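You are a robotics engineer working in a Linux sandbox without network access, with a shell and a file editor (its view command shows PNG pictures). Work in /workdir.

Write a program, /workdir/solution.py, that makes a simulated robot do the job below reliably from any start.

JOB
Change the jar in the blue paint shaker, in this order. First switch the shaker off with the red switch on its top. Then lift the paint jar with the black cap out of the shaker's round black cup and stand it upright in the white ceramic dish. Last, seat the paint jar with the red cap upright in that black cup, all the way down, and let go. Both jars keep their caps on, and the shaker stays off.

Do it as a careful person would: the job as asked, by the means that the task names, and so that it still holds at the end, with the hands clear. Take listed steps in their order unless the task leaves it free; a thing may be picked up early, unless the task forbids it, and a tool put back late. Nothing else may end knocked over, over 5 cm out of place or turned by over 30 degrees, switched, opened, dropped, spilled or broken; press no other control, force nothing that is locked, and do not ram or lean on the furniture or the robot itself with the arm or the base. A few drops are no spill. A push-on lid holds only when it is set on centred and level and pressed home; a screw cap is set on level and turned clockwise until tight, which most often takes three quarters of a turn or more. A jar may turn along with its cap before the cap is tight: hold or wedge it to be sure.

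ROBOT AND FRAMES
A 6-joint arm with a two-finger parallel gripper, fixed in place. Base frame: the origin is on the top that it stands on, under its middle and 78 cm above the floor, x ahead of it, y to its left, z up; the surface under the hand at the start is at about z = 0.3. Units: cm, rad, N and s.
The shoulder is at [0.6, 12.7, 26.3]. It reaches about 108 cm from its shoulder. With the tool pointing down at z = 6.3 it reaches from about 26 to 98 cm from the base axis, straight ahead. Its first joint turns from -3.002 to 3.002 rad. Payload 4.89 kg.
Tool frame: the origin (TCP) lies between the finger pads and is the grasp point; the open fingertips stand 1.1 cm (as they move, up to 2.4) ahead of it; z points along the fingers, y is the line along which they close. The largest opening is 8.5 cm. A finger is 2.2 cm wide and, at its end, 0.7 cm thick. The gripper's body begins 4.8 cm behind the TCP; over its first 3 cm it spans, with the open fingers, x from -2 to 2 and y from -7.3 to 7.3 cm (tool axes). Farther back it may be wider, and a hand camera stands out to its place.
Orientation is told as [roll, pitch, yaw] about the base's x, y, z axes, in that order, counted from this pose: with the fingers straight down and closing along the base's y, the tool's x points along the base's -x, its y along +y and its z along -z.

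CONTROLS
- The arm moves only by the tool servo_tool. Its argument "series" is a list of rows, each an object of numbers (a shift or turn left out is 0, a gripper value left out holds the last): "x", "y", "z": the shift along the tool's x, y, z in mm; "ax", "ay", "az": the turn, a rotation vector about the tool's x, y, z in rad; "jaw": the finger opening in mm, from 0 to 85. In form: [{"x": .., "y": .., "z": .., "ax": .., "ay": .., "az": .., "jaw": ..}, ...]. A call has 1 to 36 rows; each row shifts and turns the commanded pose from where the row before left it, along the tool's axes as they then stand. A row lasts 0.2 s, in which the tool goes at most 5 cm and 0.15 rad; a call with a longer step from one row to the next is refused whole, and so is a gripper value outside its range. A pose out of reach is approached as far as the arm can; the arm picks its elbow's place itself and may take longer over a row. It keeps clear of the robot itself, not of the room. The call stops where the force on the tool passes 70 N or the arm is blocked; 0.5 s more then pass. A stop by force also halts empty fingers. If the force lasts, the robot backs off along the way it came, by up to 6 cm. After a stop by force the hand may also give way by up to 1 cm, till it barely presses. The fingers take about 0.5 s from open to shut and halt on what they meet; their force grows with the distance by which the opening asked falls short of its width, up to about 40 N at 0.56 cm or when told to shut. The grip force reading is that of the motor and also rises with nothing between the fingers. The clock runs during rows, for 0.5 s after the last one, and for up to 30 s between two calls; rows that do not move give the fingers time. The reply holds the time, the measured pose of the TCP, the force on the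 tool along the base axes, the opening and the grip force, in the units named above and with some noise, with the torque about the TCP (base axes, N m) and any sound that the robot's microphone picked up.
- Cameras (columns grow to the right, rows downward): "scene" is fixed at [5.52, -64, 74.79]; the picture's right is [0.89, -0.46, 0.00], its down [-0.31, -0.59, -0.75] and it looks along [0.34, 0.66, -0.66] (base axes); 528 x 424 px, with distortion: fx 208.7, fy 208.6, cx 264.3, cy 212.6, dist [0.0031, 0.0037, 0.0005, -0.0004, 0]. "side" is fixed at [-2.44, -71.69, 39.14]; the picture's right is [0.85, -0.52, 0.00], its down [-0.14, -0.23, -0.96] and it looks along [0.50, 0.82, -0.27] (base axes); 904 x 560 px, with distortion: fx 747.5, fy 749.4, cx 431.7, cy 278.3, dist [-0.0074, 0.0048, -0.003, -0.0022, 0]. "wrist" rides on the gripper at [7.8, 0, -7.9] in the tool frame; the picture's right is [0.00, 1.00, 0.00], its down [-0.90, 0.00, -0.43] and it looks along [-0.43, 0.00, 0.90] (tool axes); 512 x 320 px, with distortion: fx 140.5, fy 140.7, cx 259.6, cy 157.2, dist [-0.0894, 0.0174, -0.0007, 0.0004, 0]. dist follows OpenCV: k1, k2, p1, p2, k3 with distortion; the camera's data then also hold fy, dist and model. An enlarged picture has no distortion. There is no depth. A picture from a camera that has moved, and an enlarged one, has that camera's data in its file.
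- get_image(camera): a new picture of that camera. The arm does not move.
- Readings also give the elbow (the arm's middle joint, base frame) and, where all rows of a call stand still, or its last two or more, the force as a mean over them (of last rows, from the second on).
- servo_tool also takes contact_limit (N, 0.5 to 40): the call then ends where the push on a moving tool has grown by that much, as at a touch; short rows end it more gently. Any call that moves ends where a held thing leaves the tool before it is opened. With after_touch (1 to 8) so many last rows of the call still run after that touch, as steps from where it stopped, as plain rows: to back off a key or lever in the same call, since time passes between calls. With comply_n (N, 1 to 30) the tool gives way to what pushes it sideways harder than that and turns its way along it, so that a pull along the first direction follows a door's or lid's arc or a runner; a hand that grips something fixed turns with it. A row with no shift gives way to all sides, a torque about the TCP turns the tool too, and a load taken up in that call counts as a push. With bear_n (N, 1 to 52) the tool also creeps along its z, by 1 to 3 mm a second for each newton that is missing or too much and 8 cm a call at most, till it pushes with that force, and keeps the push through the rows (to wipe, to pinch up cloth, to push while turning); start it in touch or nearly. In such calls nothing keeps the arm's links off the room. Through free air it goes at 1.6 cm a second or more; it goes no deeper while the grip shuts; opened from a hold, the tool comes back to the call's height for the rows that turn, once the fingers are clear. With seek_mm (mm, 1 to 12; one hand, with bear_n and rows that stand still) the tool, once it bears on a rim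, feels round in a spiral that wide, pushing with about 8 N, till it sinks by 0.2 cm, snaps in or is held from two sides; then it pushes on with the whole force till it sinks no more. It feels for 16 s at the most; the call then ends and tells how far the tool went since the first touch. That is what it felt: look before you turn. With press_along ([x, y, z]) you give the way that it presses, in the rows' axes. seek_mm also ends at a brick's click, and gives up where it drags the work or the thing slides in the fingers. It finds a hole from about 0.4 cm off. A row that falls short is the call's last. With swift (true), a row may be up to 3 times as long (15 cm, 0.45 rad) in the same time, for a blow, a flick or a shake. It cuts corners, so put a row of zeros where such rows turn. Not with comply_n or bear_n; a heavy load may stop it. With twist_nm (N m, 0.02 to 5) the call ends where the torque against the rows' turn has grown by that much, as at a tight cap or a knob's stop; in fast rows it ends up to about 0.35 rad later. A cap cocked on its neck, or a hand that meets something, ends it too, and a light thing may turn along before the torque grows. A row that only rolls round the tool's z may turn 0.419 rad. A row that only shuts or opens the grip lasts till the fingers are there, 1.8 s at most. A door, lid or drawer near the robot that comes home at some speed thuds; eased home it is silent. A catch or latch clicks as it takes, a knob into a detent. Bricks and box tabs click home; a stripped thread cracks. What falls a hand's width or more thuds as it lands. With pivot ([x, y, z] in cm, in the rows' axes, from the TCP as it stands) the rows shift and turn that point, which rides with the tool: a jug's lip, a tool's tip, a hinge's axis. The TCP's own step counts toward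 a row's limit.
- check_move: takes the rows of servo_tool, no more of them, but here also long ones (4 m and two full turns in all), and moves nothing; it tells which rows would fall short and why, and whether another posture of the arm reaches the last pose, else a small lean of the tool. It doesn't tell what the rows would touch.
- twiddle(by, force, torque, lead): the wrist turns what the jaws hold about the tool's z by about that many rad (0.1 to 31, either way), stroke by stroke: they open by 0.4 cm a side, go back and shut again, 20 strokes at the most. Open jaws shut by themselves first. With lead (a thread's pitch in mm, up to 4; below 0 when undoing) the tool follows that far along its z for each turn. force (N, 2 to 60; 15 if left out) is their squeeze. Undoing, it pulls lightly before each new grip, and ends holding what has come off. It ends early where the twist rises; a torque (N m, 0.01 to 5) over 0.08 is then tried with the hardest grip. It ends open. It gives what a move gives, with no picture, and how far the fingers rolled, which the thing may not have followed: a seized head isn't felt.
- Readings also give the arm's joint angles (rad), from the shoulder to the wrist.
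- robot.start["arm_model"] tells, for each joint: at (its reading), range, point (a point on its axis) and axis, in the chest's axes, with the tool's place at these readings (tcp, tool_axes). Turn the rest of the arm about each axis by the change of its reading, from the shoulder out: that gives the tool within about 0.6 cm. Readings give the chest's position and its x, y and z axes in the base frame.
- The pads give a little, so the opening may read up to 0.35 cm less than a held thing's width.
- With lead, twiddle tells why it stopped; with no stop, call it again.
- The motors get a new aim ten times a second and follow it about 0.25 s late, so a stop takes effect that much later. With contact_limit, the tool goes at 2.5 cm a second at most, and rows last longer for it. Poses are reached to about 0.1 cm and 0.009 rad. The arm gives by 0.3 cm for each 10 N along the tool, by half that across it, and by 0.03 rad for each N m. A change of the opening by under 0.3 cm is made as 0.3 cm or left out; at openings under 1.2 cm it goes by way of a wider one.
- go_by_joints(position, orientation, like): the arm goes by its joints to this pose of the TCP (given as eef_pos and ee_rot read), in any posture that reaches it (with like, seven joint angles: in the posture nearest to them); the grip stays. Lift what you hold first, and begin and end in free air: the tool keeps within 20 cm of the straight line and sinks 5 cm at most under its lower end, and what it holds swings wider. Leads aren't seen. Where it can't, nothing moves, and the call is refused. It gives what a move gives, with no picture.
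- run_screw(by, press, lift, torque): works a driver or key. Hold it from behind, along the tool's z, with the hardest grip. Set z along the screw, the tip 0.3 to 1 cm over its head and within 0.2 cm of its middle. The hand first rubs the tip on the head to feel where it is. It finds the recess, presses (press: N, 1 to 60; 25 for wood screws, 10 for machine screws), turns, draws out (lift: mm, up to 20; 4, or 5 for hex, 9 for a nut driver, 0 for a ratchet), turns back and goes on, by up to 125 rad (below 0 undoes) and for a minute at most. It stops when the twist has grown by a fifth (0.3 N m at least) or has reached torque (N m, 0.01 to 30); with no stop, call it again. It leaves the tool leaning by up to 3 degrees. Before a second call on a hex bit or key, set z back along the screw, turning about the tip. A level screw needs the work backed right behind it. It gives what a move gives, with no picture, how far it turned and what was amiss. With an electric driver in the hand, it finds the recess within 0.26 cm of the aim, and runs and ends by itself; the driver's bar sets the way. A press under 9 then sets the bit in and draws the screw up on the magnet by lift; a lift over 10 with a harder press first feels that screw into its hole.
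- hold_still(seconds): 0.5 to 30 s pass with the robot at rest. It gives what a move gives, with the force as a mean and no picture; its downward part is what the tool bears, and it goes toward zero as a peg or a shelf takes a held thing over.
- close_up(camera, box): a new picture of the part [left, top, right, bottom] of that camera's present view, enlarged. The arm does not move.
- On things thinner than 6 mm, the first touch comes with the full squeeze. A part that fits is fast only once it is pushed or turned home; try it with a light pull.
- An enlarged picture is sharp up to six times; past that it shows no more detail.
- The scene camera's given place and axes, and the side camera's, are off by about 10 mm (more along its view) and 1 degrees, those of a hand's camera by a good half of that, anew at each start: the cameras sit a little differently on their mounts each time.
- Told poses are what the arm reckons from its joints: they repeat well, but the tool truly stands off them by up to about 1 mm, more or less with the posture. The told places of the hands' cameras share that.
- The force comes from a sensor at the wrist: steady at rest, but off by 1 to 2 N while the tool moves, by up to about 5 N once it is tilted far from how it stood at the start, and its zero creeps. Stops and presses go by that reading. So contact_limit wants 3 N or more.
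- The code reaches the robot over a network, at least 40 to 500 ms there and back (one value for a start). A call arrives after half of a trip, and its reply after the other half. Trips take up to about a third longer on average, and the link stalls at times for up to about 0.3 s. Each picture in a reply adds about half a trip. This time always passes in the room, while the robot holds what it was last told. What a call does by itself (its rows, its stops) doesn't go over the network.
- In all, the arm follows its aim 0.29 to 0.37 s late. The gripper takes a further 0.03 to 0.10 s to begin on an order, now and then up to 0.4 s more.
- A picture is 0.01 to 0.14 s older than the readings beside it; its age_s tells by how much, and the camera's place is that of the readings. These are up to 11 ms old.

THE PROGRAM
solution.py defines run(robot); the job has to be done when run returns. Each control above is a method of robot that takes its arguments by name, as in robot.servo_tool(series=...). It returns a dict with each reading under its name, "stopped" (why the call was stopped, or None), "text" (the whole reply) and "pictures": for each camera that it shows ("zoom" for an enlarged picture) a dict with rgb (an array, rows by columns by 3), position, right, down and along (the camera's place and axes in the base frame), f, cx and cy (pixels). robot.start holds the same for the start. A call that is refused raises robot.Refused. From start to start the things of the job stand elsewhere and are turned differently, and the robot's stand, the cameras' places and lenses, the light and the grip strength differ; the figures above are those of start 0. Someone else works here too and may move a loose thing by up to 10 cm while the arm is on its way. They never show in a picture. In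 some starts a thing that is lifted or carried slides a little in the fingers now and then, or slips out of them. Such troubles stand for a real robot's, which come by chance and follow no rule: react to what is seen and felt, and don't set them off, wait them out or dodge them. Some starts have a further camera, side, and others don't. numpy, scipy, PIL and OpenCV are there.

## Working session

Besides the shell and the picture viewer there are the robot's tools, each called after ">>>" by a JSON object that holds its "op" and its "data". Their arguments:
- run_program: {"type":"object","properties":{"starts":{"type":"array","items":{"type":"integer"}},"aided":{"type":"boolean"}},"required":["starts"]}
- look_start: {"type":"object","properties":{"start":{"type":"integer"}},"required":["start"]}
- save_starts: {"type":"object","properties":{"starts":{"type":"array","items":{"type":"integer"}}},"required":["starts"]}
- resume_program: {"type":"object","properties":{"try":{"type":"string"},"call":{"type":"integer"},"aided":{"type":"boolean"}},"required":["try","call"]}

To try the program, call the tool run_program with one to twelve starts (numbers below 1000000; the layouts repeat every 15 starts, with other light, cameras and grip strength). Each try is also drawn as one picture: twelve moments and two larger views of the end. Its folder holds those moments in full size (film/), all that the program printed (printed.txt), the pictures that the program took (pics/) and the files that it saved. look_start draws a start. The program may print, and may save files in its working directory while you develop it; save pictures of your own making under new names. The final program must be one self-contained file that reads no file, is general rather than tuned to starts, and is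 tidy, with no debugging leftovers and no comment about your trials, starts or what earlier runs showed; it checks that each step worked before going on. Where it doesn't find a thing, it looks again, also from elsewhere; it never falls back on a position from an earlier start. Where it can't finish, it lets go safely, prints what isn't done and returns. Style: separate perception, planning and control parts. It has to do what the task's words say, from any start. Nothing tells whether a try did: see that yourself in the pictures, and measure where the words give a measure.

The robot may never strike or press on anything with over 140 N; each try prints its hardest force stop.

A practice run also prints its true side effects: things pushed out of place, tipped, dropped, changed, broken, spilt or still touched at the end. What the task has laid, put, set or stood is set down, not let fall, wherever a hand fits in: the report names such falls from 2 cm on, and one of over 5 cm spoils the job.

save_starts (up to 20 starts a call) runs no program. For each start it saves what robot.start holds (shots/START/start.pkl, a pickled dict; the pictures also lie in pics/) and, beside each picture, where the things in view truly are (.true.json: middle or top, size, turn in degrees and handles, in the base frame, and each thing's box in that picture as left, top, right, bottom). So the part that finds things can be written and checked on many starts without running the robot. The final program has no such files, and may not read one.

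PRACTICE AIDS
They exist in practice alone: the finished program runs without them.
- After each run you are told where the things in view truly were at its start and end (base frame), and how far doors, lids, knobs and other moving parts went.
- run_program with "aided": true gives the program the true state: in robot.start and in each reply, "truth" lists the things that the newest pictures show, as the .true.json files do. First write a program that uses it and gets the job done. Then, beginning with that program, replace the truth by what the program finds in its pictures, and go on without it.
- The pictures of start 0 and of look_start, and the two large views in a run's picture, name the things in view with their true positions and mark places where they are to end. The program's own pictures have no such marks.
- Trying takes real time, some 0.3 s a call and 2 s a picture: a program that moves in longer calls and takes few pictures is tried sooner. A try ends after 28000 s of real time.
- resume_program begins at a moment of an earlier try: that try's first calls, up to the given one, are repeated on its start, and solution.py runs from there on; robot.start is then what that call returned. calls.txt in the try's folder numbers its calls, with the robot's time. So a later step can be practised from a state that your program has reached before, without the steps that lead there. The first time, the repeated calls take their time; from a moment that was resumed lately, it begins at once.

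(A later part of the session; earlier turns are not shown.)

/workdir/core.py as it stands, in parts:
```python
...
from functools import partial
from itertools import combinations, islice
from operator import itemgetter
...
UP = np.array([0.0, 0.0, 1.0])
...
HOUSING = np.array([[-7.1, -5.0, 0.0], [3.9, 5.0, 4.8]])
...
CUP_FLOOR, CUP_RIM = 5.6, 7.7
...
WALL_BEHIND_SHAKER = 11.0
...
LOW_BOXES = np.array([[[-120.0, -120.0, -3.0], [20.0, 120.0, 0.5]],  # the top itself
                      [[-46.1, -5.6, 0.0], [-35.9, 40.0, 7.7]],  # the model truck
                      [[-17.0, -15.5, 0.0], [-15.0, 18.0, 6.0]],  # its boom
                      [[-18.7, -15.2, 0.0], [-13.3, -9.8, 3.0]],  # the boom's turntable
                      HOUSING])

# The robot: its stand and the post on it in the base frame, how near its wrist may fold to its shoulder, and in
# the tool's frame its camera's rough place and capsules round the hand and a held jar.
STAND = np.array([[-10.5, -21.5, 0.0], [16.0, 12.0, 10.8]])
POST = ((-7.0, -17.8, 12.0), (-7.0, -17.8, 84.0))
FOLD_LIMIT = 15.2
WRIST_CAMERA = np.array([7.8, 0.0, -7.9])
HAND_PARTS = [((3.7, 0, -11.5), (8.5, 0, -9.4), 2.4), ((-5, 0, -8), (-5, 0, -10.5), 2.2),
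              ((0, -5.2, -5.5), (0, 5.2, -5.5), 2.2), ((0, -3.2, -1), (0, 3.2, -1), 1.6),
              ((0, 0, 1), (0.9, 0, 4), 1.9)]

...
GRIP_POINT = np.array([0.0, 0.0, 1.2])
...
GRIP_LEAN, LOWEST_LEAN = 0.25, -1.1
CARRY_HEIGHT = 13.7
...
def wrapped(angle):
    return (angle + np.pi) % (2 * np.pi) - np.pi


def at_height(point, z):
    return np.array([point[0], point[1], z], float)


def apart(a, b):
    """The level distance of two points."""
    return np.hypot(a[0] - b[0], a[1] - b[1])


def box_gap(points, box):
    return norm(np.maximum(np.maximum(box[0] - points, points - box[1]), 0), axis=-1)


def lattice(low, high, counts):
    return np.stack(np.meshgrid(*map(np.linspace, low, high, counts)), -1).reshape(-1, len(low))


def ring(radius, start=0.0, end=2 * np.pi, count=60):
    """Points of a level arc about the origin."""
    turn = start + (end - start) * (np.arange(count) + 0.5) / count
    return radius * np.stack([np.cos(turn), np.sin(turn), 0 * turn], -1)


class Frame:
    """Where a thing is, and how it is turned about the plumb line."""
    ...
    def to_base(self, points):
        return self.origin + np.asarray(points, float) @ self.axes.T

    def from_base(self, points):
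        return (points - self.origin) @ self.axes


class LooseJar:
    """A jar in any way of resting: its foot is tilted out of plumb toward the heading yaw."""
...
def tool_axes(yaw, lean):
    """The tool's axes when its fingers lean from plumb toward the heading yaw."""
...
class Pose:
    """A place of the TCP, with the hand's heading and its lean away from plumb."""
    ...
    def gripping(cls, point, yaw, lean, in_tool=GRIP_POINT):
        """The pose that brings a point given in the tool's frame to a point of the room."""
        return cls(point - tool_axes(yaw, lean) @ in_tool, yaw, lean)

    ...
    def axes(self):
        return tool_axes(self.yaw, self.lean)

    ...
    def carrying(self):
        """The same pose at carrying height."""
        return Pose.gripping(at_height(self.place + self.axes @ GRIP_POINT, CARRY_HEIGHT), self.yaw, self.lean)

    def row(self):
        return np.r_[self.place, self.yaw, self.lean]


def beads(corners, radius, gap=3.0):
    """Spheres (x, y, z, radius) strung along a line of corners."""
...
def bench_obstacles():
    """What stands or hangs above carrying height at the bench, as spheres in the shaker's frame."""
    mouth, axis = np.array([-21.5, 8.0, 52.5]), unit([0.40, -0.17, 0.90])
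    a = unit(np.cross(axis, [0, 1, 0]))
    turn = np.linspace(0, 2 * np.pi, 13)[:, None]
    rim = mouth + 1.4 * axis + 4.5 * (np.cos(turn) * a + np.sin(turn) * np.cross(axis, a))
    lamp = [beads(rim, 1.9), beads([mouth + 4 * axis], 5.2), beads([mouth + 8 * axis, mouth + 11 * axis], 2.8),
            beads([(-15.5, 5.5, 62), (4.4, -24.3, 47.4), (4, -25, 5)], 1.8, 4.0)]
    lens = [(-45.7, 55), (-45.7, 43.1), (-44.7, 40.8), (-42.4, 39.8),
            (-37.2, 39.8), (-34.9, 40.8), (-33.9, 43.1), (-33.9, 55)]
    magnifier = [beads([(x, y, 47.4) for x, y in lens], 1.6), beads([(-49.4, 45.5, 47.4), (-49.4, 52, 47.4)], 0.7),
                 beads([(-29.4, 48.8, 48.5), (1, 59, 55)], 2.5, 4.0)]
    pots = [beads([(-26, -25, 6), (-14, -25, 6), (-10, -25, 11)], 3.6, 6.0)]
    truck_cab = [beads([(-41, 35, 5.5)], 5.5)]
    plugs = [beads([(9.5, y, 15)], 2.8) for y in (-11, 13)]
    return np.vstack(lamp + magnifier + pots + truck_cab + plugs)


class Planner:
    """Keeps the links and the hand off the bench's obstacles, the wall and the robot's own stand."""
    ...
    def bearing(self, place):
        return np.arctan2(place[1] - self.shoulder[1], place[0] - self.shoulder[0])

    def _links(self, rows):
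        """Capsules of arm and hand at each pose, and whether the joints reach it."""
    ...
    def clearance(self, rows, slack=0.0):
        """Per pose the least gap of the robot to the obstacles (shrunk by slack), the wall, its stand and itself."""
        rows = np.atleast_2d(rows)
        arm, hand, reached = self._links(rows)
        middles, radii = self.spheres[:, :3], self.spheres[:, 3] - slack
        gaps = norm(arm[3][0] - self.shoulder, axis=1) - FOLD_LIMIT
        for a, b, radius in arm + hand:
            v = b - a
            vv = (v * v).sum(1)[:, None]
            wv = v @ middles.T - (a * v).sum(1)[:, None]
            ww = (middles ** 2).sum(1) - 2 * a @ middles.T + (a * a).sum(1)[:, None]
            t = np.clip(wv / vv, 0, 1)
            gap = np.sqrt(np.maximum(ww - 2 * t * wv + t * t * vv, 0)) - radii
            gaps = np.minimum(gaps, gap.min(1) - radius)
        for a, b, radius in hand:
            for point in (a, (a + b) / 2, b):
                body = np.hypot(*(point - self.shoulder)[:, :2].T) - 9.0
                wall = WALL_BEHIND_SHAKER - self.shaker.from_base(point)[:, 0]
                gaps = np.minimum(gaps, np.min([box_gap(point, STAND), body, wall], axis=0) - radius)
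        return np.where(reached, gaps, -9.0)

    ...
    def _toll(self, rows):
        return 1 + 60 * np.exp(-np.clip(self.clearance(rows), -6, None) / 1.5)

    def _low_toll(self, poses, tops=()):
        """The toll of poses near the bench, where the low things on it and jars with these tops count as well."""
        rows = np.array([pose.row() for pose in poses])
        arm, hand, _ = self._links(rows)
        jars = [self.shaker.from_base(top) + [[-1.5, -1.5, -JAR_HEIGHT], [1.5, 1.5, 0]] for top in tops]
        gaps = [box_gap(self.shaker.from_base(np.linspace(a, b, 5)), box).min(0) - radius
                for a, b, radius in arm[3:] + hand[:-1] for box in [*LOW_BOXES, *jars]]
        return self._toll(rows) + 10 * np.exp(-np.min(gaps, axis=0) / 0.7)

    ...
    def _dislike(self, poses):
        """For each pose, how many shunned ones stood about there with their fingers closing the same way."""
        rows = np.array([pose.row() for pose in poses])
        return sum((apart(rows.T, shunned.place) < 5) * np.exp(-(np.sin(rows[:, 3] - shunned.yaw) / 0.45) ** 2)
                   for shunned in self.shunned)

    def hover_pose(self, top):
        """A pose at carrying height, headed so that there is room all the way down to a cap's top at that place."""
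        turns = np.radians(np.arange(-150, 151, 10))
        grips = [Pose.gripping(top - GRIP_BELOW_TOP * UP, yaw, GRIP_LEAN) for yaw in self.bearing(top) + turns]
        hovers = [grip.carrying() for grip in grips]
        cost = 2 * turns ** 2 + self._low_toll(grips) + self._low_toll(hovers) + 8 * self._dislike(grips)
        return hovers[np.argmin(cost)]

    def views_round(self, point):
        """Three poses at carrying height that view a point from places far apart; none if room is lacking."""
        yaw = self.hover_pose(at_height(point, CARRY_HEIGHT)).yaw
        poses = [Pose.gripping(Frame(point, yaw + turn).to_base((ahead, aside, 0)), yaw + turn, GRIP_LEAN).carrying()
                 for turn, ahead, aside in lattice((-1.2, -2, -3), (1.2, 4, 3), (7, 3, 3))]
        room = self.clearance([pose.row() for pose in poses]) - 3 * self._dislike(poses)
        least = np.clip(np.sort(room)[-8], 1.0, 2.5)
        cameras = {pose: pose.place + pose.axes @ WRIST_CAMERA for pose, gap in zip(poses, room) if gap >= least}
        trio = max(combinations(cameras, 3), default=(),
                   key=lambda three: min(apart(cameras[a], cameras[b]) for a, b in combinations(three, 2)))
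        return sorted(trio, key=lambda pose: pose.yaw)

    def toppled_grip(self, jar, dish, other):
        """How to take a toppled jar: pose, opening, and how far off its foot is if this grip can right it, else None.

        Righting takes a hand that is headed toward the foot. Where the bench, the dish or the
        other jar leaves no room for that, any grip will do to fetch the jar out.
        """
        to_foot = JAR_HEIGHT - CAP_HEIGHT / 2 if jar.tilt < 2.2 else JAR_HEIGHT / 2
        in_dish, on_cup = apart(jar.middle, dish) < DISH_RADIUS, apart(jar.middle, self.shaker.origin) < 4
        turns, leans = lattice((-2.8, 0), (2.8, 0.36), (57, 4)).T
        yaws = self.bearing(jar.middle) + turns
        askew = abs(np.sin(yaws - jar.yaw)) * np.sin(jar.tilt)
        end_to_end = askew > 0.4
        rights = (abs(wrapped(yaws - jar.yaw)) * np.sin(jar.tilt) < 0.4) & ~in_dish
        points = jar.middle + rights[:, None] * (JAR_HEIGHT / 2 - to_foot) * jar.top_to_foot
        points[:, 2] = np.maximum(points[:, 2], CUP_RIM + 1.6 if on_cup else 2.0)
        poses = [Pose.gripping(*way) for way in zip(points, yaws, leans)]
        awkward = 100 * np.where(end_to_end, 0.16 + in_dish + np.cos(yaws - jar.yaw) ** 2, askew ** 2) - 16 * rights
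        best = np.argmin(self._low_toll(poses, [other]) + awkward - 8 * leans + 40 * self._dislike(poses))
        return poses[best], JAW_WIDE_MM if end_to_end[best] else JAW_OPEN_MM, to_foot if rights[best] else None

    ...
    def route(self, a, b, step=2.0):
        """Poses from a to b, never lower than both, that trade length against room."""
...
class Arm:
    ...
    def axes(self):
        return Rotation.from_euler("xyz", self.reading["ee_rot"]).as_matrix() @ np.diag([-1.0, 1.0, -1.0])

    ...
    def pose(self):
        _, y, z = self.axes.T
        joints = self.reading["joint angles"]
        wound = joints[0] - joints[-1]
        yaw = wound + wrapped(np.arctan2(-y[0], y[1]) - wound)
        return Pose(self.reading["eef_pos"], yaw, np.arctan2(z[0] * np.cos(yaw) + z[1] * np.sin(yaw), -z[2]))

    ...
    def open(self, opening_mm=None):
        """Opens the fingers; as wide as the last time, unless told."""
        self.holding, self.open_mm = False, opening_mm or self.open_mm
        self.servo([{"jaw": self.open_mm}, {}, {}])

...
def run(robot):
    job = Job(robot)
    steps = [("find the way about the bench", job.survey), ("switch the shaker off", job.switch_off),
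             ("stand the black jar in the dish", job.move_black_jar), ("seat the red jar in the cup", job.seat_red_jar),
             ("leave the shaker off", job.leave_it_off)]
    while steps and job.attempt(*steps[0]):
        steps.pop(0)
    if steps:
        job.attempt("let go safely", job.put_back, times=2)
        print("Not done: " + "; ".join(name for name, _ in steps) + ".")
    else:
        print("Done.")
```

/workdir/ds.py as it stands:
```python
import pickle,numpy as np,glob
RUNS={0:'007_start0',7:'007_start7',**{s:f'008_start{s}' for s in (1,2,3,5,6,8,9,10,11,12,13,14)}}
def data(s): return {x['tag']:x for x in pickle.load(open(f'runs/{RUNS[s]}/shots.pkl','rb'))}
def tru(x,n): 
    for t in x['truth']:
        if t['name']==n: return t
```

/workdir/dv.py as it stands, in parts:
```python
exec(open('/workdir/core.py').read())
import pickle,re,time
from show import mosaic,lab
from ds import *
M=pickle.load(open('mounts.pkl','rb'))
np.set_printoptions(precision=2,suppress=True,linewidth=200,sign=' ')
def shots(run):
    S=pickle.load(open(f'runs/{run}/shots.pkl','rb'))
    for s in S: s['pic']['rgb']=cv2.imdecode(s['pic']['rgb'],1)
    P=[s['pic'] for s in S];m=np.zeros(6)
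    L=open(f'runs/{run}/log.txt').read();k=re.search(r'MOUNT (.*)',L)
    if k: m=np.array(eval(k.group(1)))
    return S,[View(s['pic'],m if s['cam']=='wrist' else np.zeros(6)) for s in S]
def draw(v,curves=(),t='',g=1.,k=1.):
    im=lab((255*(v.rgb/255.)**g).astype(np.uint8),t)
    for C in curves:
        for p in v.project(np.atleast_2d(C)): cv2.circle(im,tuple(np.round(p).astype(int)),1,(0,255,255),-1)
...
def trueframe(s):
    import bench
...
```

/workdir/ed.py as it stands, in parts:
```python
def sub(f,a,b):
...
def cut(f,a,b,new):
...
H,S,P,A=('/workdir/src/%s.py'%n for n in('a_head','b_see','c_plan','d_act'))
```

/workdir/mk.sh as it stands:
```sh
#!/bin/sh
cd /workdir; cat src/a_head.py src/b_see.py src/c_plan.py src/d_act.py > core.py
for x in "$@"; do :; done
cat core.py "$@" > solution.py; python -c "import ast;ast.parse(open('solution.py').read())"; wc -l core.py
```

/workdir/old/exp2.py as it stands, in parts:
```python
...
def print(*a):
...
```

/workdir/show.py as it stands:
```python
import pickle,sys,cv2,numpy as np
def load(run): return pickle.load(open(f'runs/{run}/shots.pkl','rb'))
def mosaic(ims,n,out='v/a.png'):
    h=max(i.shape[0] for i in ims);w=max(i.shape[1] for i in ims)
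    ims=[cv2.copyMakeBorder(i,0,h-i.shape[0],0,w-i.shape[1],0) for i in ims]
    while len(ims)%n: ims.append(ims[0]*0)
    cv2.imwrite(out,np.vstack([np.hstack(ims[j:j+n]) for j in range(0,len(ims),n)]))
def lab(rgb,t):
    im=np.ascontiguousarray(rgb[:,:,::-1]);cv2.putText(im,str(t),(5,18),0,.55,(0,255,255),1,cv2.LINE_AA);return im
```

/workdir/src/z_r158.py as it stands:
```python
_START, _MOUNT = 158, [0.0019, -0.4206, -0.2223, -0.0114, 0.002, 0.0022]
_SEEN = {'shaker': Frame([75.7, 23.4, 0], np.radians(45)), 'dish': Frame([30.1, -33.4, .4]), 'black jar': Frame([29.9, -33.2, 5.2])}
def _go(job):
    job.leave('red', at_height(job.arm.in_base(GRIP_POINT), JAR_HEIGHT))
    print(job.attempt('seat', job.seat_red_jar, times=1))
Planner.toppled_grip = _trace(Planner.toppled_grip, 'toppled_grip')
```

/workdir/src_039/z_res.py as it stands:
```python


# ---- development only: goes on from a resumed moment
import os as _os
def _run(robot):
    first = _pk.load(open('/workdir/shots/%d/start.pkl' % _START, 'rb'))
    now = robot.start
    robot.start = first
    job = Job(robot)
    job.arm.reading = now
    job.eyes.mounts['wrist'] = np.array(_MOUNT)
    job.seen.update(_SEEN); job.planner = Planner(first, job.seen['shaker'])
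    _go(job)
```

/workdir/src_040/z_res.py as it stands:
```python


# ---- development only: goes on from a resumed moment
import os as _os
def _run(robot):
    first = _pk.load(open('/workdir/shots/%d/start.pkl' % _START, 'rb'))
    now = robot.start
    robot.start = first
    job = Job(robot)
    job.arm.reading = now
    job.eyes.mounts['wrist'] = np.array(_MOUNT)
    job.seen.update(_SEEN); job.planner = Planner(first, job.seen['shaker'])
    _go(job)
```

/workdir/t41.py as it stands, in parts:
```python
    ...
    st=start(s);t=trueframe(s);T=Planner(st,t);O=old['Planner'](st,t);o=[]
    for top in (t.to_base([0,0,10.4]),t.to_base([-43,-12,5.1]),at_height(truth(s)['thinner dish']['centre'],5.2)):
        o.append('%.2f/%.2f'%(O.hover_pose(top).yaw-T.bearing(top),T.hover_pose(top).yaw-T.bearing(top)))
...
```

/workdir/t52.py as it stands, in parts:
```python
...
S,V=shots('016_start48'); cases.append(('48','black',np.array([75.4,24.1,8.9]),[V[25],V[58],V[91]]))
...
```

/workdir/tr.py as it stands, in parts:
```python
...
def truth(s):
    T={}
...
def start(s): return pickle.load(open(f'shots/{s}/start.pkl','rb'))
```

View /workdir/shots/158/pics/000_side.png

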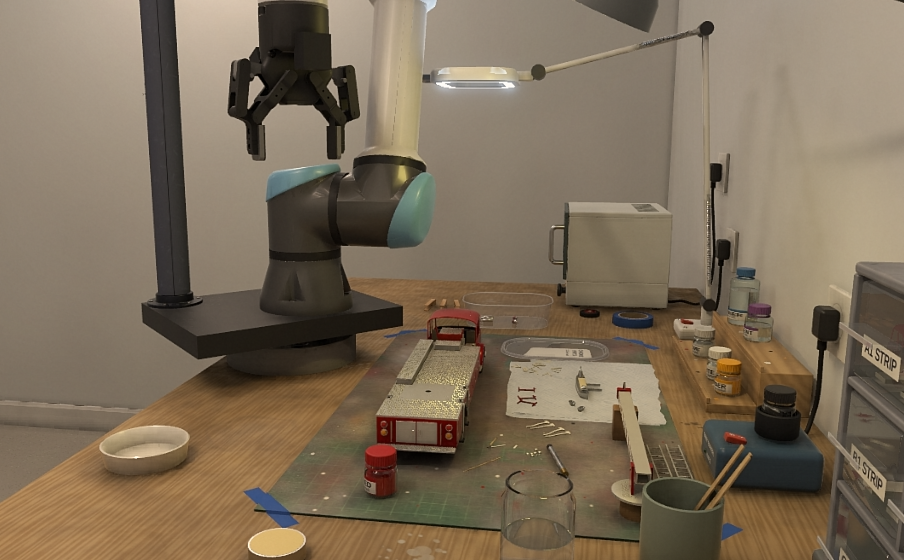

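```bash
cd /workdir && cat ed.py && cp core.py core_040.py && python - <<'E'
from ed import *
sub(H,"""                      [[-18.7, -15.2, 0.0], [-13.3, -9.8, 3.0]],  # the boom's turntable
                      HOUSING])
""","""                      [[-18.7, -15.2, 0.0], [-13.3, -9.8, 3.0]],  # the boom's turntable
                      [[-2.0, -29.6, 0.0], [7.5, -20.4, 3.2]],  # the lamp's base with its switch
                      [[-3.5, 20.5, 0.0], [3.0, 55.0, 6.3]],  # the paint rack's front row
                      [[-40.5, -48.0, 0.0], [-21.0, -33.0, 5.0]],  # the tin and the mixing cups
                      [[-2.2, -2.2, 0.0], [2.2, 2.2, CUP_RIM]], HOUSING])
TALL_BOXES = np.array([[[3.0, 20.5, 0.0], [11.0, 55.0, 16.0]],  # the paint rack's back row
                       [[-6.0, -70.0, 0.0], [11.0, -34.0, 30.0]]])  # the parts cabinet
""")
sub(H,"""              ((0, -5.2, -5.5), (0, 5.2, -5.5), 2.2), ((0, -3.2, -1), (0, 3.2, -1), 1.6),
              ((0, 0, 1), (0.9, 0, 4), 1.9)]""","""              ((0, -5.6, -8.3), (0, 5.6, -8.3), 1.7), ((0, -5.2, -5.5), (0, 5.2, -5.5), 2.2),
              ((0, -3.2, -1), (0, 3.2, -1), 1.6), ((0, 0, 1), (0.9, 0, 4), 1.9)]""")
sub(P,"""    pots = [beads([(-26, -25, 6), (-14, -25, 6), (-10, -25, 11)], 3.6, 6.0)]
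""","""    pots = [beads(ring(1.9, count=6) + (x, -25, z), 1.8) for x in (-26, -14) for z in (3.5, 7.1)]
    sticks = [beads([(-11, -23.4, 9.5), (-9.6, -23, 12.5), (-9.6, -27, 12.5), (-11, -26.6, 9.5)], 1.0, 2.0)]
""")
sub(P,"lamp + magnifier + pots + truck_cab","lamp + magnifier + pots + sticks + truck_cab")
sub(P,"""                wall = WALL_BEHIND_SHAKER - self.shaker.from_base(point)[:, 0]
                gaps = np.minimum(gaps, np.min([box_gap(point, STAND), body, wall], axis=0) - radius)
""","""                local = self.shaker.from_base(point)
                room = [WALL_BEHIND_SHAKER - local[:, 0]] + [box_gap(local, box) for box in TALL_BOXES]
                gaps = np.minimum(gaps, np.min([box_gap(point, STAND), body, *room], axis=0) - radius)
""")
E
./mk.sh; cat > t86.py <<'E'
from dv import *
F=Frame([75.7,23.4,0],np.radians(45))
st=pickle.load(open('shots/158/start.pkl','rb'));P=Planner(st,F)
jar=LooseJar(np.array([87,3,1.8]),np.array([np.cos(np.radians(161.4)),np.sin(np.radians(161.4)),0]))
def boxgap(P,rows):
    arm,hand,_=P._links(rows)
    return np.min([box_gap(P.shaker.from_base(np.linspace(a,b,5)),box).min(0)-r for a,b,r in arm[3:]+hand[:-1] for box in LOW_BOXES],0)
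L=np.arange(-1.08,.55,.18);print(L)
for k in range(4):
  for off in (-1.2,0,1.2):
    yaw=P.bearing(jar.middle)+wrapped(jar.yaw+k*np.pi/2-P.bearing(jar.middle))
    rows=np.array([Pose.gripping(jar.middle+off*jar.top_to_foot+.2*UP,yaw,l).row() for l in L])
    print(k,off,round(yaw-P.bearing(jar.middle),2),P.clearance(rows),boxgap(P,rows))
E
python t86.py
```

```text
def sub(f,a,b):
    s=open(f).read();assert a in s,(f,a);open(f,'w').write(s.replace(a,b,1))
def cut(f,a,b,new):
    s=open(f).read();i=s.index(a);j=s.index(b,i) if b else len(s);open(f,'w').write(s[:i]+new+s[j:])
H,S,P,A=('/workdir/src/%s.py'%n for n in('a_head','b_see','c_plan','d_act'))
1362 core.py
[-1.08 -0.9  -0.72 -0.54 -0.36 -0.18 -0.    0.18  0.36  0.54]
0 -1.2 2.78 [-9. -9. -9. -9. -9. -9. -9. -9. -9. -9.] [-2.26  0.03  0.14  0.08  0.03 -0.05 -0.16 -0.31 -0.5  -0.73]
0 0 2.78 [-9. -9. -9. -9. -9. -9. -9. -9. -9. -9.] [-1.78  0.18  0.77  0.62  0.5   0.39  0.26  0.09 -0.1  -0.33]
0 1.2 2.78 [-9. -9. -9. -9. -9. -9. -9. -9. -9. -9.] [-1.5  -0.28  1.07  1.48  1.25  1.01  0.78  0.56  0.36  0.14]
1 -1.2 -1.93 [-5.14 -5.08 -4.3  -3.99 -4.57 -3.04 -2.42 -2.18 -0.93 -0.16] [-0.77  1.1   1.55  1.79  1.69  1.39  1.07  0.73  0.38  0.02]
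1 0 -1.93 [-5.05 -5.2  -4.1  -3.85 -4.6  -3.54 -1.85 -2.6  -1.32  0.34] [-0.77  1.1   1.55  1.79  1.96  1.9   1.57  1.23  0.87  0.51]
1 1.2 -1.93 [-5.5  -5.4  -4.57 -4.94 -4.56 -3.79 -1.98 -2.87 -1.51  0.35] [-0.77  1.1   1.55  1.79  1.96  2.06  2.08  1.74  1.38  1.02]
2 -1.2 -0.36 [-9.   -9.   -9.   -9.   -9.   -1.93 -1.99 -2.08 -2.57 -2.49] [-1.43 -1.28 -1.   -0.73 -0.5  -0.31 -0.16 -0.05  0.03  0.08]
2 0 -0.36 [-9.   -9.   -9.   -9.   -9.   -2.09 -1.85 -2.29 -2.13 -1.89] [-1.07 -0.78 -0.57 -0.33 -0.1   0.09  0.26  0.39  0.5   0.59]
2 1.2 -0.36 [-9.   -9.   -9.   -9.   -2.57 -1.93 -2.4  -1.9  -1.64 -1.25] [-1.04 -0.99 -0.07  0.14  0.36  0.56  0.78  1.01  1.25  0.07]
3 -1.2 1.21 [-9.   -9.   -9.   -0.16 -0.97 -1.46 -1.59 -3.04 -4.57 -3.99] [-1.33 -0.65 -0.34  0.02  0.38  0.73  1.07  1.39  1.69  1.79]
3 0 1.21 [-9.   -9.   -2.76 -0.06 -0.94 -1.33 -1.78 -3.54 -4.6  -3.85] [-1.08 -0.12  0.17  0.51  0.87  1.23  1.57  1.9   1.96  1.79]
3 1.2 1.21 [-9.   -9.   -2.23 -0.17 -0.91 -1.19 -1.89 -3.79 -4.56 -4.94] [-0.77  0.34  0.69  1.02  1.38  1.74  2.08  2.06  1.96  1.79]
```

```bash
cd /workdir && python - <<'E'
from ed import *
sub(P,"turns, leans = lattice((-2.8, 0), (2.8, 0.36), (57, 4)).T","turns, leans = lattice((-2.8, -0.84), (2.8, 0.6), (57, 13)).T")
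sub(P,"* np.sin(jar.tilt) < 0.4) & ~in_dish","* np.sin(jar.tilt) < 0.4) & (leans > -0.1) & ~in_dish")
sub(P,"""        best = np.argmin(self._low_toll(poses, [other]) + awkward - 8 * leans + 40 * self._dislike(poses))
""","""        awkward += 8 * abs(leans - 0.36) + 40 * self._dislike(poses)
        best = np.argmin(self._low_toll(poses, [other]) + awkward)
""")
E
./mk.sh; cat > t87.py <<'E'
import os;os.environ['OMP_NUM_THREADS']='1';os.environ['OPENBLAS_NUM_THREADS']='1'
from dv import *
from multiprocessing import Pool
OLD={};exec(open('core_040.py').read(),OLD)
def boxgap(P,rows):
    arm,hand,_=P._links(rows)
    return np.min([box_gap(P.shaker.from_base(np.linspace(a,b,9)),box).min(0)-r for a,b,r in arm[3:]+hand[:-1] for box in LOW_BOXES[1:]],0)
def case(i):
    rng=np.random.default_rng(i);s=i%15;F=trueframe(s);st=pickle.load(open(f'shots/{s}/start.pkl','rb'));P=Planner(st,F)
    while 1:
        p=np.array([rng.uniform(-55,9),rng.uniform(-33,25),1.8]);a=rng.uniform(-np.pi,np.pi);d=np.array([np.cos(a),np.sin(a),0])
        E=p+np.outer([-.8,.8],d)
        B=bench_obstacles()
        boxes=[b for k,b in enumerate(LOW_BOXES) if k not in(0,)]+list(TALL_BOXES)
        if min(box_gap(E,b).min() for b in boxes)>1.7 and (norm(E[:,None]-B[:,:3],axis=-1)-B[:,3]).min()>1.2 and E[:,0].max()<9.3: break
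    jar=LooseJar(F.to_base(p),F.axes@d);dish=F.to_base([-70,-7,0]);out=[]
    for Q in (OLD['Planner'](st,OLD['Frame'](F.origin,F.yaw)),P):
        g,o,t=Q.toppled_grip(jar,dish,dish+5*UP);r=np.array([g.row()])
        out.append((min(P.clearance(r)[0],boxgap(P,r)[0]),g.lean,o,t is not None,abs(np.sin(g.yaw-jar.yaw))))
    return p,a,out,s
if __name__=='__main__':
    R=Pool(os.cpu_count()).map(case,range(900))
    G=np.array([[o[0] for o in r[2]] for r in R])
    for th in (-1,-.5,0,.5): print(th,(G<th).mean(0))
    print('rights',np.mean([[o[3] for o in r[2]] for r in R],0),'wide',np.mean([[o[2]>60 for o in r[2]] for r in R],0))
    ims=[]
    for k in (0,1):
        im=np.full((700,620,3),40,np.uint8);px=lambda p:(int((27-p[1])*10),int((13-p[0])*10))
        for b in [*LOW_BOXES[1:],*TALL_BOXES]: cv2.rectangle(im,px(b[0]),px(b[1]),(200,200,200),1)
        for b in bench_obstacles(): cv2.circle(im,px(b),int(b[3]*10),(90,90,90),1)
        for r in R:
            g=r[2][k][0];d=np.array([np.cos(r[1]),np.sin(r[1]),0])
            cv2.line(im,px(r[0]-.7*d),px(r[0]+.7*d),(0,200,0) if g>.3 else (0,220,220) if g>-.4 else (0,0,255),2)
        ims.append(im)
    cv2.imwrite('m.png',np.hstack(ims))
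E
nproc; time python t87.py
```

```text
1363 core.py
2
-1 [ 0.16  0.02]
-0.5 [ 0.22  0.09]
0 [ 0.33  0.2 ]
0.5 [ 0.49  0.37]
rights [ 0.54  0.52] wide [ 0.21  0.17]
real	1m9.484s
user	2m11.813s
sys	0m3.091s
```

View /workdir/m.png

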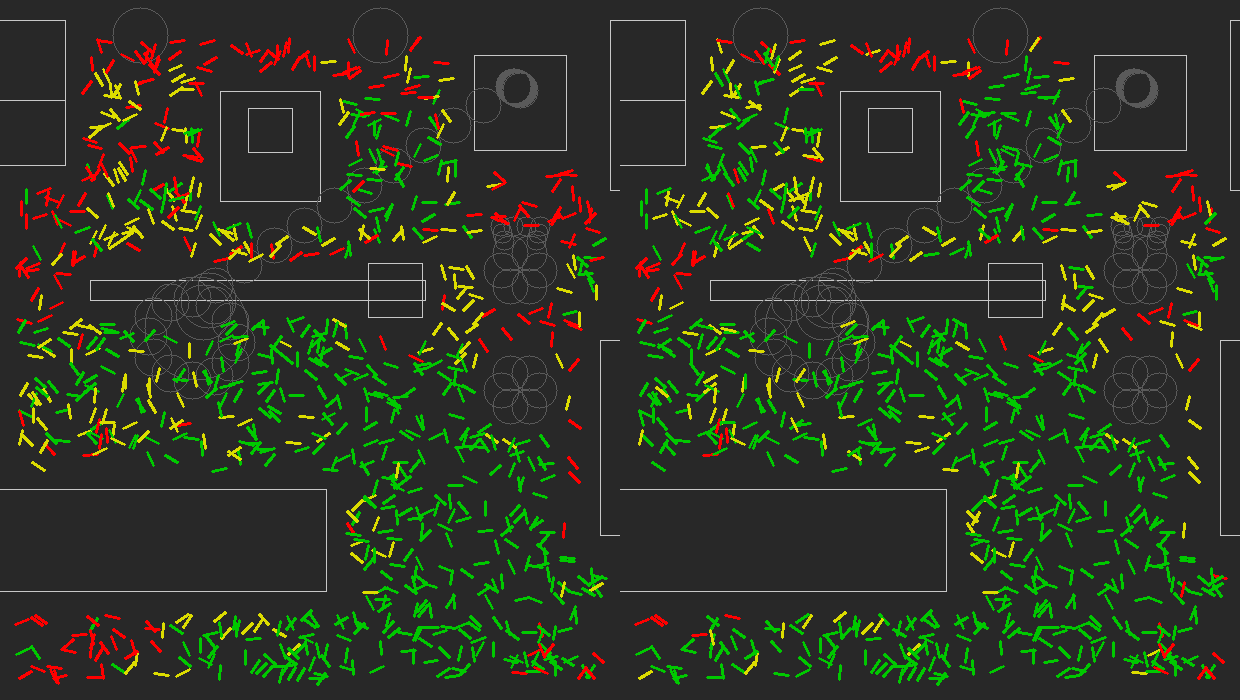

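```bash
cd /workdir && cat > t88.py <<'E'
from t87 import *
def table(i):
    rng=np.random.default_rng(i);s=i%15;F=trueframe(s);st=pickle.load(open(f'shots/{s}/start.pkl','rb'));P=Planner(st,F)
    while 1:
        p=np.array([rng.uniform(-50,9),rng.uniform(-30,18),1.8]);a=rng.uniform(-np.pi,np.pi);d=np.array([np.cos(a),np.sin(a),0])
        E=p+np.outer([-.8,.8],d);B=bench_obstacles()
        boxes=list(LOW_BOXES[1:])+list(TALL_BOXES)
        if min(box_gap(E,b).min() for b in boxes)>1.7 and (norm(E[:,None]-B[:,:3],axis=-1)-B[:,3]).min()>1.2 and E[:,0].max()<9.3: break
    jar=LooseJar(F.to_base(p),F.axes@d)
    turns,leans,offs=lattice((-2.8,-.84,-1.2),(2.8,.6,1.2),(57,13,3)).T
    yaws=P.bearing(jar.middle)+turns;pts=jar.middle+offs[:,None]*jar.top_to_foot+.2*UP
    rows=np.c_[pts-tool_axes(yaws,leans)@GRIP_POINT,yaws,leans]
    arm,hand,_=P._links(rows)
    low=np.min([box_gap(P.shaker.from_base(np.linspace(a,b,5)),box).min(0)-r for a,b,r in arm[3:]+hand[:-1] for box in LOW_BOXES],0)
    return np.array([wrapped(yaws-jar.yaw),leans,offs,P.clearance(rows),low],np.float32),p
if __name__=='__main__':
    R=Pool(2).map(table,range(700));pickle.dump(R,open('tab.pkl','wb'))
E
python t88.py; cat > t89.py <<'E'
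import pickle,numpy as np
np.set_printoptions(precision=3,suppress=True)
R=pickle.load(open('tab.pkl','rb'));T=np.array([r[0] for r in R]);rel,lean,off,cl,low=T.transpose(1,0,2)
gap=np.minimum(cl,low);ask=abs(np.sin(rel));e2e=ask>.4
bad=np.where(e2e,abs(np.cos(rel)),ask)
def rep(n,g,x=''): print(n,np.array([(g<t).mean() for t in(-1,-.5,0,.5)]),x)
for tol in (.15,.3,.4):
    rep('best mid tol %s'%tol,np.where((bad<tol)&(off==0),gap,-9).max(1))
    rep('best any tol %s'%tol,np.where((bad<tol),gap,-9).max(1))
rights=(abs(rel)<.4)&(lean>-.1)
I=np.arange(len(T))
for useoff in (0,1):
  for a,b,c,d in ((10,.7,0,1),(25,.5,0,1),(40,.5,0,1),(25,.4,15,.4),(60,.5,30,.5)):
    ok=np.where(rights,off<-1,(off==0)|((useoff==1)&~e2e))
    cost=1+60*np.exp(-np.clip(cl,-6,None)/1.5)+a*np.exp(-low/b)+c*np.exp(-np.clip(cl,-6,None)/d)+100*np.where(e2e,.16+np.cos(rel)**2,ask**2)-16*rights+8*abs(lean-.36)+1e9*~ok+2*(off!=0)*~rights
    k=cost.argmin(1);rep((useoff,a,b,c,d),gap[I,k],'rights %.2f e2e %.2f askew>.3 %.3f >.5 %.3f'%(rights[I,k].mean(),e2e[I,k].mean(),(bad[I,k]>.3).mean(),(bad[I,k]>.5).mean()))
E
python t89.py
```

```text
best mid tol 0.15 [0.036 0.076 0.146 0.236] 
best any tol 0.15 [0.013 0.049 0.09  0.176] 
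best mid tol 0.3 [0.023 0.061 0.106 0.19 ] 
best any tol 0.3 [0.006 0.034 0.076 0.133] 
best mid tol 0.4 [0.014 0.044 0.087 0.167] 
best any tol 0.4 [0.006 0.029 0.066 0.116] 
(0, 10, 0.7, 0, 1) [0.019 0.073 0.203 0.403] rights 0.56 e2e 0.17 askew>.3 0.099 >.5 0.003
(0, 25, 0.5, 0, 1) [0.014 0.044 0.097 0.24 ] rights 0.51 e2e 0.21 askew>.3 0.136 >.5 0.013
(0, 40, 0.5, 0, 1) [0.019 0.044 0.09  0.186] rights 0.49 e2e 0.22 askew>.3 0.140 >.5 0.011
(0, 25, 0.4, 15, 0.4) [0.011 0.034 0.089 0.249] rights 0.50 e2e 0.22 askew>.3 0.153 >.5 0.027
(0, 60, 0.5, 30, 0.5) [0.011 0.036 0.083 0.157] rights 0.47 e2e 0.25 askew>.3 0.183 >.5 0.034
(1, 10, 0.7, 0, 1) [0.013 0.066 0.181 0.387] rights 0.55 e2e 0.15 askew>.3 0.084 >.5 0.001
(1, 25, 0.5, 0, 1) [0.009 0.039 0.083 0.229] rights 0.50 e2e 0.18 askew>.3 0.130 >.5 0.011
(1, 40, 0.5, 0, 1) [0.01  0.039 0.079 0.17 ] rights 0.49 e2e 0.19 askew>.3 0.141 >.5 0.010
(1, 25, 0.4, 15, 0.4) [0.007 0.031 0.081 0.233] rights 0.50 e2e 0.19 askew>.3 0.144 >.5 0.021
(1, 60, 0.5, 30, 0.5) [0.007 0.033 0.077 0.143] rights 0.46 e2e 0.22 askew>.3 0.179 >.5 0.026
```

```bash
cd /workdir && python - <<'E'
from ed import *
sub(P,"self._toll(rows) + 10 * np.exp(-np.min(gaps, axis=0) / 0.7)","self._toll(rows) + 25 * np.exp(-np.min(gaps, axis=0) / 0.5)")
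sub(P,"""        room = self.clearance([pose.row() for pose in poses]) - 3 * self._dislike(poses)
        least = np.clip(np.sort(room)[-8], 1.0, 2.5)
        cameras = {pose: pose.place + pose.axes @ WRIST_CAMERA for pose, gap in zip(poses, room) if gap >= least}
""","""        room = self.clearance([pose.row() for pose in poses])
        merit = np.where(room > 1.0, room - 3 * self._dislike(poses), -np.inf)
        fit = (room > 1.0) & (merit >= min(np.sort(merit)[-8], 2.5))
        cameras = {pose: pose.place + pose.axes @ WRIST_CAMERA for pose in compress(poses, fit)}
""")
sub(H,"import combinations, islice","import combinations, compress, islice")
sub(A,'("leave the shaker off", job.leave_it_off)','("check that the shaker has stayed off", job.leave_it_off)')
E
./mk.sh; cat > t90.py <<'E'
from t87 import *
for s in range(15):
    F=trueframe(s);st=pickle.load(open(f'shots/{s}/start.pkl','rb'));P=Planner(st,F);Q=OLD['Planner'](st,OLD['Frame'](F.origin,F.yaw))
    import bench
    dish=at_height(bench.truth(s)['thinner dish']['centre'],4.77)
    pts=[F.to_base([-43.1,-12,5.1]),F.to_base([0,0,10.37]),dish]
    d=[[X.hover_pose(p).yaw for p in pts] for X in (P,Q)]
    H=[P.hover_pose(p) for p in pts]
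    t=time.time();rs=[P.route(H[0],H[1]),P.route(H[1],H[2]),P.route(H[2],H[0])];t=time.time()-t
    ro=[Q.route(H[0],H[1]),Q.route(H[1],H[2]),Q.route(H[2],H[0])]
    print(s,np.subtract(*d),[round(P.clearance([p.row() for p in r]).min(),1) for r in rs],[round(P.clearance([p.row() for p in r]).min(),1) for r in ro],'%.1f'%t,'y min',[round(min(F.from_base(p.place)[1] for p in r[0]),1) for r in (rs,ro)])
def vr(i):
    rng=np.random.default_rng(i);s=i%15;F=trueframe(s);st=pickle.load(open(f'shots/{s}/start.pkl','rb'));P=Planner(st,F)
    p=np.array([rng.uniform(-55,9),rng.uniform(-32,20),1.8]);V=P.views_round(F.to_base(p))
    C=[v.place+v.axes@WRIST_CAMERA for v in V]
    return p,min([apart(a,b) for a,b in combinations(C,2)],default=0)
R=Pool(2).map(vr,range(500))
print([(r[0][:2].round().tolist(),round(r[1],1)) for r in R if r[1]<4])
E
python t90.py
```

```text
1364 core.py
0 [ 0.  0.  0.] [np.float64(2.2), np.float64(2.7), np.float64(5.5)] [np.float64(2.2), np.float64(2.7), np.float64(5.5)] 0.6 y min [np.float64(-14.5), np.float64(-14.5)]
1 [ 0.  0.  0.] [np.float64(2.2), np.float64(2.7), np.float64(5.4)] [np.float64(2.2), np.float64(2.7), np.float64(5.4)] 0.6 y min [np.float64(-14.5), np.float64(-14.5)]
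2 [ 0.  0.  0.] [np.float64(6.4), np.float64(7.3), np.float64(8.6)] [np.float64(6.4), np.float64(7.3), np.float64(8.6)] 0.3 y min [np.float64(-11.8), np.float64(-11.8)]
3 [ 0.  0.  0.] [np.float64(2.2), np.float64(2.7), np.float64(5.4)] [np.float64(2.2), np.float64(2.7), np.float64(5.4)] 0.4 y min [np.float64(-14.5), np.float64(-14.5)]
4 [ 0.  0.  0.] [np.float64(2.2), np.float64(2.7), np.float64(5.5)] [np.float64(2.2), np.float64(2.7), np.float64(5.5)] 0.4 y min [np.float64(-14.5), np.float64(-14.5)]
5 [ 0.  0.  0.] [np.float64(2.2), np.float64(2.7), np.float64(5.5)] [np.float64(2.2), np.float64(2.7), np.float64(5.5)] 0.5 y min [np.float64(-14.5), np.float64(-14.5)]
6 [ 0.  0.  0.] [np.float64(2.2), np.float64(2.7), np.float64(5.5)] [np.float64(2.2), np.float64(2.7), np.float64(5.5)] 0.5 y min [np.float64(-14.5), np.float64(-14.5)]
7 [ 0.  0.  0.] [np.float64(4.2), np.float64(4.4), np.float64(6.4)] [np.float64(4.2), np.float64(4.4), np.float64(6.4)] 0.4 y min [np.float64(-11.7), np.float64(-13.1)]
8 [ 0.  0.  0.] [np.float64(2.2), np.float64(2.7), np.float64(5.4)] [np.float64(2.2), np.float64(2.7), np.float64(5.4)] 0.5 y min [np.float64(-14.5), np.float64(-14.5)]
9 [ 0.  0.  0.] [np.float64(2.2), np.float64(2.7), np.float64(5.5)] [np.float64(2.2), np.float64(2.7), np.float64(5.5)] 0.5 y min [np.float64(-14.5), np.float64(-14.5)]
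10 [ 0.  0.  0.] [np.float64(6.4), np.float64(7.7), np.float64(8.7)] [np.float64(6.4), np.float64(7.7), np.float64(8.7)] 0.3 y min [np.float64(-11.8), np.float64(-11.8)]
11 [ 0.  0.  0.] [np.float64(2.2), np.float64(2.6), np.float64(5.5)] [np.float64(2.2), np.float64(2.6), np.float64(5.5)] 0.6 y min [np.float64(-14.5), np.float64(-14.5)]
12 [ 0.  0.  0.] [np.float64(2.2), np.float64(2.6), np.float64(5.5)] [np.float64(2.2), np.float64(2.6), np.float64(5.5)] 0.5 y min [np.float64(-14.5), np.float64(-14.5)]
13 [ 0.  0.  0.] [np.float64(2.2), np.float64(2.7), np.float64(5.5)] [np.float64(2.2), np.float64(2.7), np.float64(5.5)] 0.5 y min [np.float64(-14.5), np.float64(-14.5)]
14 [ 0.  0.  0.] [np.float64(6.4), np.float64(8.4), np.float64(8.5)] [np.float64(6.4), np.float64(8.4), np.float64(8.5)] 0.2 y min [np.float64(-11.8), np.float64(-11.8)]
[([-3.0, 10.0], 0), ([6.0, -21.0], 0), ([0.0, 12.0], 0), ([-11.0, 10.0], 0), ([-0.0, 14.0], 0), ([3.0, -28.0], 0), ([-55.0, 13.0], 0), ([6.0, 8.0], 0), ([3.0, -28.0], 0), ([-5.0, 11.0], 0), ([4.0, 4.0], np.float64(3.7)), ([-1.0, -32.0], 0), ([-3.0, 19.0], 0), ([4.0, -28.0], 0), ([-8.0, -31.0], 0), ([9.0, 12.0], 0), ([-8.0, 15.0], 0), ([8.0, -4.0], 0), ([-8.0, 6.0], 0), ([5.0, 12.0], 0), ([-14.0, 20.0], 0), ([8.0, -30.0], 0), ([-8.0, -25.0], 0), ([-44.0, 14.0], np.float64(3.7)), ([1.0, -24.0], 0), ([5.0, 17.0], 0), ([-0.0, -29.0], 0), ([-5.0, 9.0], 0), ([-55.0, 17.0], 0), ([7.0, -5.0], np.float64(3.7)), ([-8.0, 20.0], 0), ([-4.0, -29.0], np.float64(1.9)), ([8.0, 9.0], 0), ([-55.0, 16.0], 0), ([7.0, 8.0], 0), ([-3.0, -31.0], 0), ([-9.0, -23.0], 0), ([-5.0, 18.0], 0), ([4.0, 11.0], 0), ([3.0, -24.0], 0), ([6.0, 15.0], 0), ([7.0, 9.0], 0), ([-4.0, 11.0], 0), ([8.0, -4.0], 0), ([3.0, -20.0], 0), ([6.0, 3.0], 0), ([3.0, -30.0], 0), ([4.0, 6.0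], 0), ([8.0, -1.0], np.float64(3.7)), ([2.0, -23.0], 0), ([1.0, 16.0], 0), ([-13.0, 6.0], 0), ([6.0, 19.0], 0), ([-9.0, 19.0], 0), ([5.0, 4.0], np.float64(3.7)), ([7.0, -5.0], np.float64(3.7)), ([-5.0, 12.0], 0), ([7.0, -20.0], 0), ([4.0, 10.0], 0), ([-2.0, -29.0], 0), ([-10.0, -25.0], 0), ([9.0, 6.0], 0), ([-1.0, -27.0], np.float64(3.7)), ([-11.0, 12.0], 0), ([-5.0, 14.0], 0), ([9.0, -29.0], 0), ([5.0, -21.0], 0), ([6.0, 8.0], 0), ([-41.0, 13.0], np.float64(3.7)), ([-13.0, 15.0], 0), ([8.0, 16.0], 0), ([4.0, 11.0], 0), ([-7.0, 18.0], 0), ([-5.0, -29.0], np.float64(3.0)), ([4.0, 14.0], 0), ([6.0, 15.0], 0), ([-6.0, 8.0], 0), ([5.0, -4.0], np.float64(3.7)), ([5.0, 16.0], 0), ([-3.0, 17.0], 0), ([-14.0, 16.0], np.float64(1.9)), ([-55.0, 17.0], 0), ([-26.0, 14.0], np.float64(3.7)), ([-48.0, 15.0], np.float64(3.7)), ([7.0, 9.0], np.float64(3.7)), ([-5.0, 17.0], 0), ([7.0, -3.0], np.float64(1.9)), ([7.0, -29.0], 0), ([-8.0, 6.0], 0), ([2.0, -23.0], 0), ([6.0, -30.0], 0), ([2.0, -23.0], 0), ([-4.0, 15.0], 0), ([-51.0, 16.0], np.float64(3.0)), ([-4.0, 20.0], 0), ([-15.0, 11.0], 0), ([-6.0, 18.0], 0), ([0.0, 7.0], 0), ([-16.0, 12.0], np.float64(3.7)), ([-5.0, 16.0], 0)]
```

```bash
cd /workdir && python - <<'E'
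from ed import *
cut(P,"    def views_round(self, point):","    def toppled_grip(",'''    def views_round(self, point):
        """Three poses at carrying height that view a point from places far apart, as near to it as room allows."""
        def spread(trio):
            return min(apart(cameras[a], cameras[b]) for a, b in combinations(trio, 2))

        yaw = self.hover_pose(at_height(point, CARRY_HEIGHT)).yaw
        for behind, aside in ((2, 3), (6, 6), (9, 9), (11, 13)):
            ways = lattice((yaw - 1.2, -behind, -aside), (yaw + 1.2, 4, aside), (7, 3, 3))
            poses = [Pose.gripping(Frame(point, heading).to_base((x, y, 0)), heading, GRIP_LEAN).carrying()
                     for heading, x, y in ways]
            room = self.clearance([pose.row() for pose in poses])
            merit = np.where(room > 1.0, room - 3 * self._dislike(poses), -np.inf)
            fit = (room > 1.0) & (merit >= min(np.sort(merit)[-8], 2.5))
            cameras = {pose: pose.place + pose.axes @ WRIST_CAMERA for pose in compress(poses, fit)}
            trio = max(combinations(cameras, 3), key=spread, default=None)
            if trio and spread(trio) > 5:
                return sorted(trio, key=lambda pose: pose.yaw)
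        return []

''')
E
./mk.sh; cat > t90.py <<'E'
from t87 import *
def vr(i):
    rng=np.random.default_rng(i);s=i%15;F=trueframe(s);st=pickle.load(open(f'shots/{s}/start.pkl','rb'));P=Planner(st,F)
    p=np.array([rng.uniform(-55,9),rng.uniform(-32,20),1.8]);V=P.views_round(F.to_base(p))
    C=[v.place+v.axes@WRIST_CAMERA for v in V]
    far=max([apart(c,F.to_base(p)) for c in C],default=0)
    rs=[P.clearance([q.row() for q in P.route(a,b)]).min() for a,b in zip(V,V[1:])]
    return p,min([apart(a,b) for a,b in combinations(C,2)],default=0),far,min(rs,default=9)
R=Pool(2).map(vr,range(400))
print([r[0][:2].round().tolist() for r in R if r[1]<4])
print(np.percentile([r[2] for r in R],[50,80,90,95,100]),np.percentile([r[3] for r in R],[0,1,5,10]))
E
time python t90.py
```

```text
1370 core.py
[[5.0, 17.0], [6.0, 15.0], [1.0, 16.0], [6.0, 19.0], [8.0, 16.0], [4.0, 14.0], [6.0, 15.0], [5.0, 16.0]]
[ 12.18  16.91  16.91  20.85  24.54] [ 0.36  0.66  1.01  1.14]
real	0m29.885s
user	0m54.129s
sys	0m0.631s
```

```bash
cd /workdir && sed -i 's/, times=1))/, times=3))/' src/z_r158.py && ./mk.sh src/z_dev.py src/z_res.py src/z_r158.py
```

```text
1370 core.py
```

>>> {"op": "resume_program", "data": {"try": "040_start158", "call": 92}}

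```text
start 158: the program ran to its end; ended at 444 s after 176 calls; force stops 0; side effects: none; picture: runs/043_start158/film.png
truly, at the start (base frame, cm): paint shaker switch middle [74.0, 17.9, 5.1], turned to 14.0 degrees (shut -14.0, open 14.0); black paint jar middle [75.8, 23.1, 7.8], turned -60.0 degrees; thinner dish middle [30.1, -33.4, 1.2], turned 98.0 degrees; red paint jar middle [53.7, -15.5, 2.5], turned -45.0 degrees; shaker well top [75.8, 23.1, 5.6], turned -58.0 degrees; red paint jar cap middle [53.7, -15.5, 4.5], turned -45.0 degrees; rear left wheel middle [41.2, -4.7, 2.5], turned to -0.0 degrees (shut 0.0, open 360.0); cocktail stick middle [54.7, -2.2, 0.4], turned -45.0 degrees; wax tin middle [59.1, -30.0, 0.8], turned -45.0 degrees; model fire truck middle [34.6, 6.4, 4.4], turned -44.0 degrees; boom rest middle [27.2, 13.6, 7.5], turned -44.0 degrees
truly, at the end (base frame, cm): paint shaker switch middle [74.0, 17.9, 5.1], turned to -14.0 degrees (shut -14.0, open 14.0); black paint jar middle [29.9, -33.2, 2.6], turned 92.0 degrees; thinner dish middle [30.1, -33.4, 1.2], turned 98.0 degrees; red paint jar middle [75.8, 23.0, 7.8], turned 4.0 degrees; shaker well top [75.8, 23.1, 5.6], turned -64.0 degrees; red paint jar cap middle [75.8, 23.0, 9.8], turned 4.0 degrees; shaker cup middle [75.8, 23.1, 6.1], turned to 93221.2 degrees (shut 0.0, open 360.0); paint shaker middle [74.5, 22.2, 2.4], turned -45.0 degrees; bench lamp plug middle [90.0, 22.2, 15.0], turned -45.0 degrees; model ladder middle [70.2, 14.4, 0.5], turned -44.0 degrees; paint shaker plug middle [73.0, 39.1, 15.0], turned -45.0 degrees; paint shaker cord middle [72.2, 35.9, 3.7]; bench lamp cord middle [89.6, 18.9, 3.6]; model ladder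 middle [69.0, 12.5, 0.5], turned -43.0 degrees; boom middle [65.7, 10.7, 4.9], turned to 0.0 degrees (shut 0.0, open 45.0); boom extension middle [62.6, 13.8, 5.0], slid to 0.0 (shut 0.0, open 15.0)
truly, parts that move: paint shaker switch turns from -14 (shut) to 14 (open) degrees: 14 at the start, -14 to 14 on the way, -14 at the end; rear left wheel turns from 0 (shut) to 360 (open) degrees: -0 at the start, -0 to -0 on the way, -0 at the end; top left parts cabinet drawer slides from 0 (shut) to 125 (open) mm: 0 at the start, 0 to 0 on the way, 0 at the end; bench lamp switch turns from -14 (shut) to 14 (open) degrees: 14 at the start, 14 to 14 on the way, 14 at the end; boom turns from 0 (shut) to 45 (open) degrees: 0 at the start, 0 to 0 on the way, 0 at the end; shaker cup turns from 0 (shut) to 360 (open) degrees: 93221.2 at the start, 93221.2 to 93221.2 on the way, 93221.2 at the end; rear right wheel turns from 0 (shut) to 360 (open) degrees: -0 at the start, -0 to -0 on the way, -0 at the end; boom extension slides from 0 (shut) to 150 (open) mm: 0 at the start, 0 to 0 on the way, 0 at the end
Trying to seat: the shaker is not to be seen.
True
```

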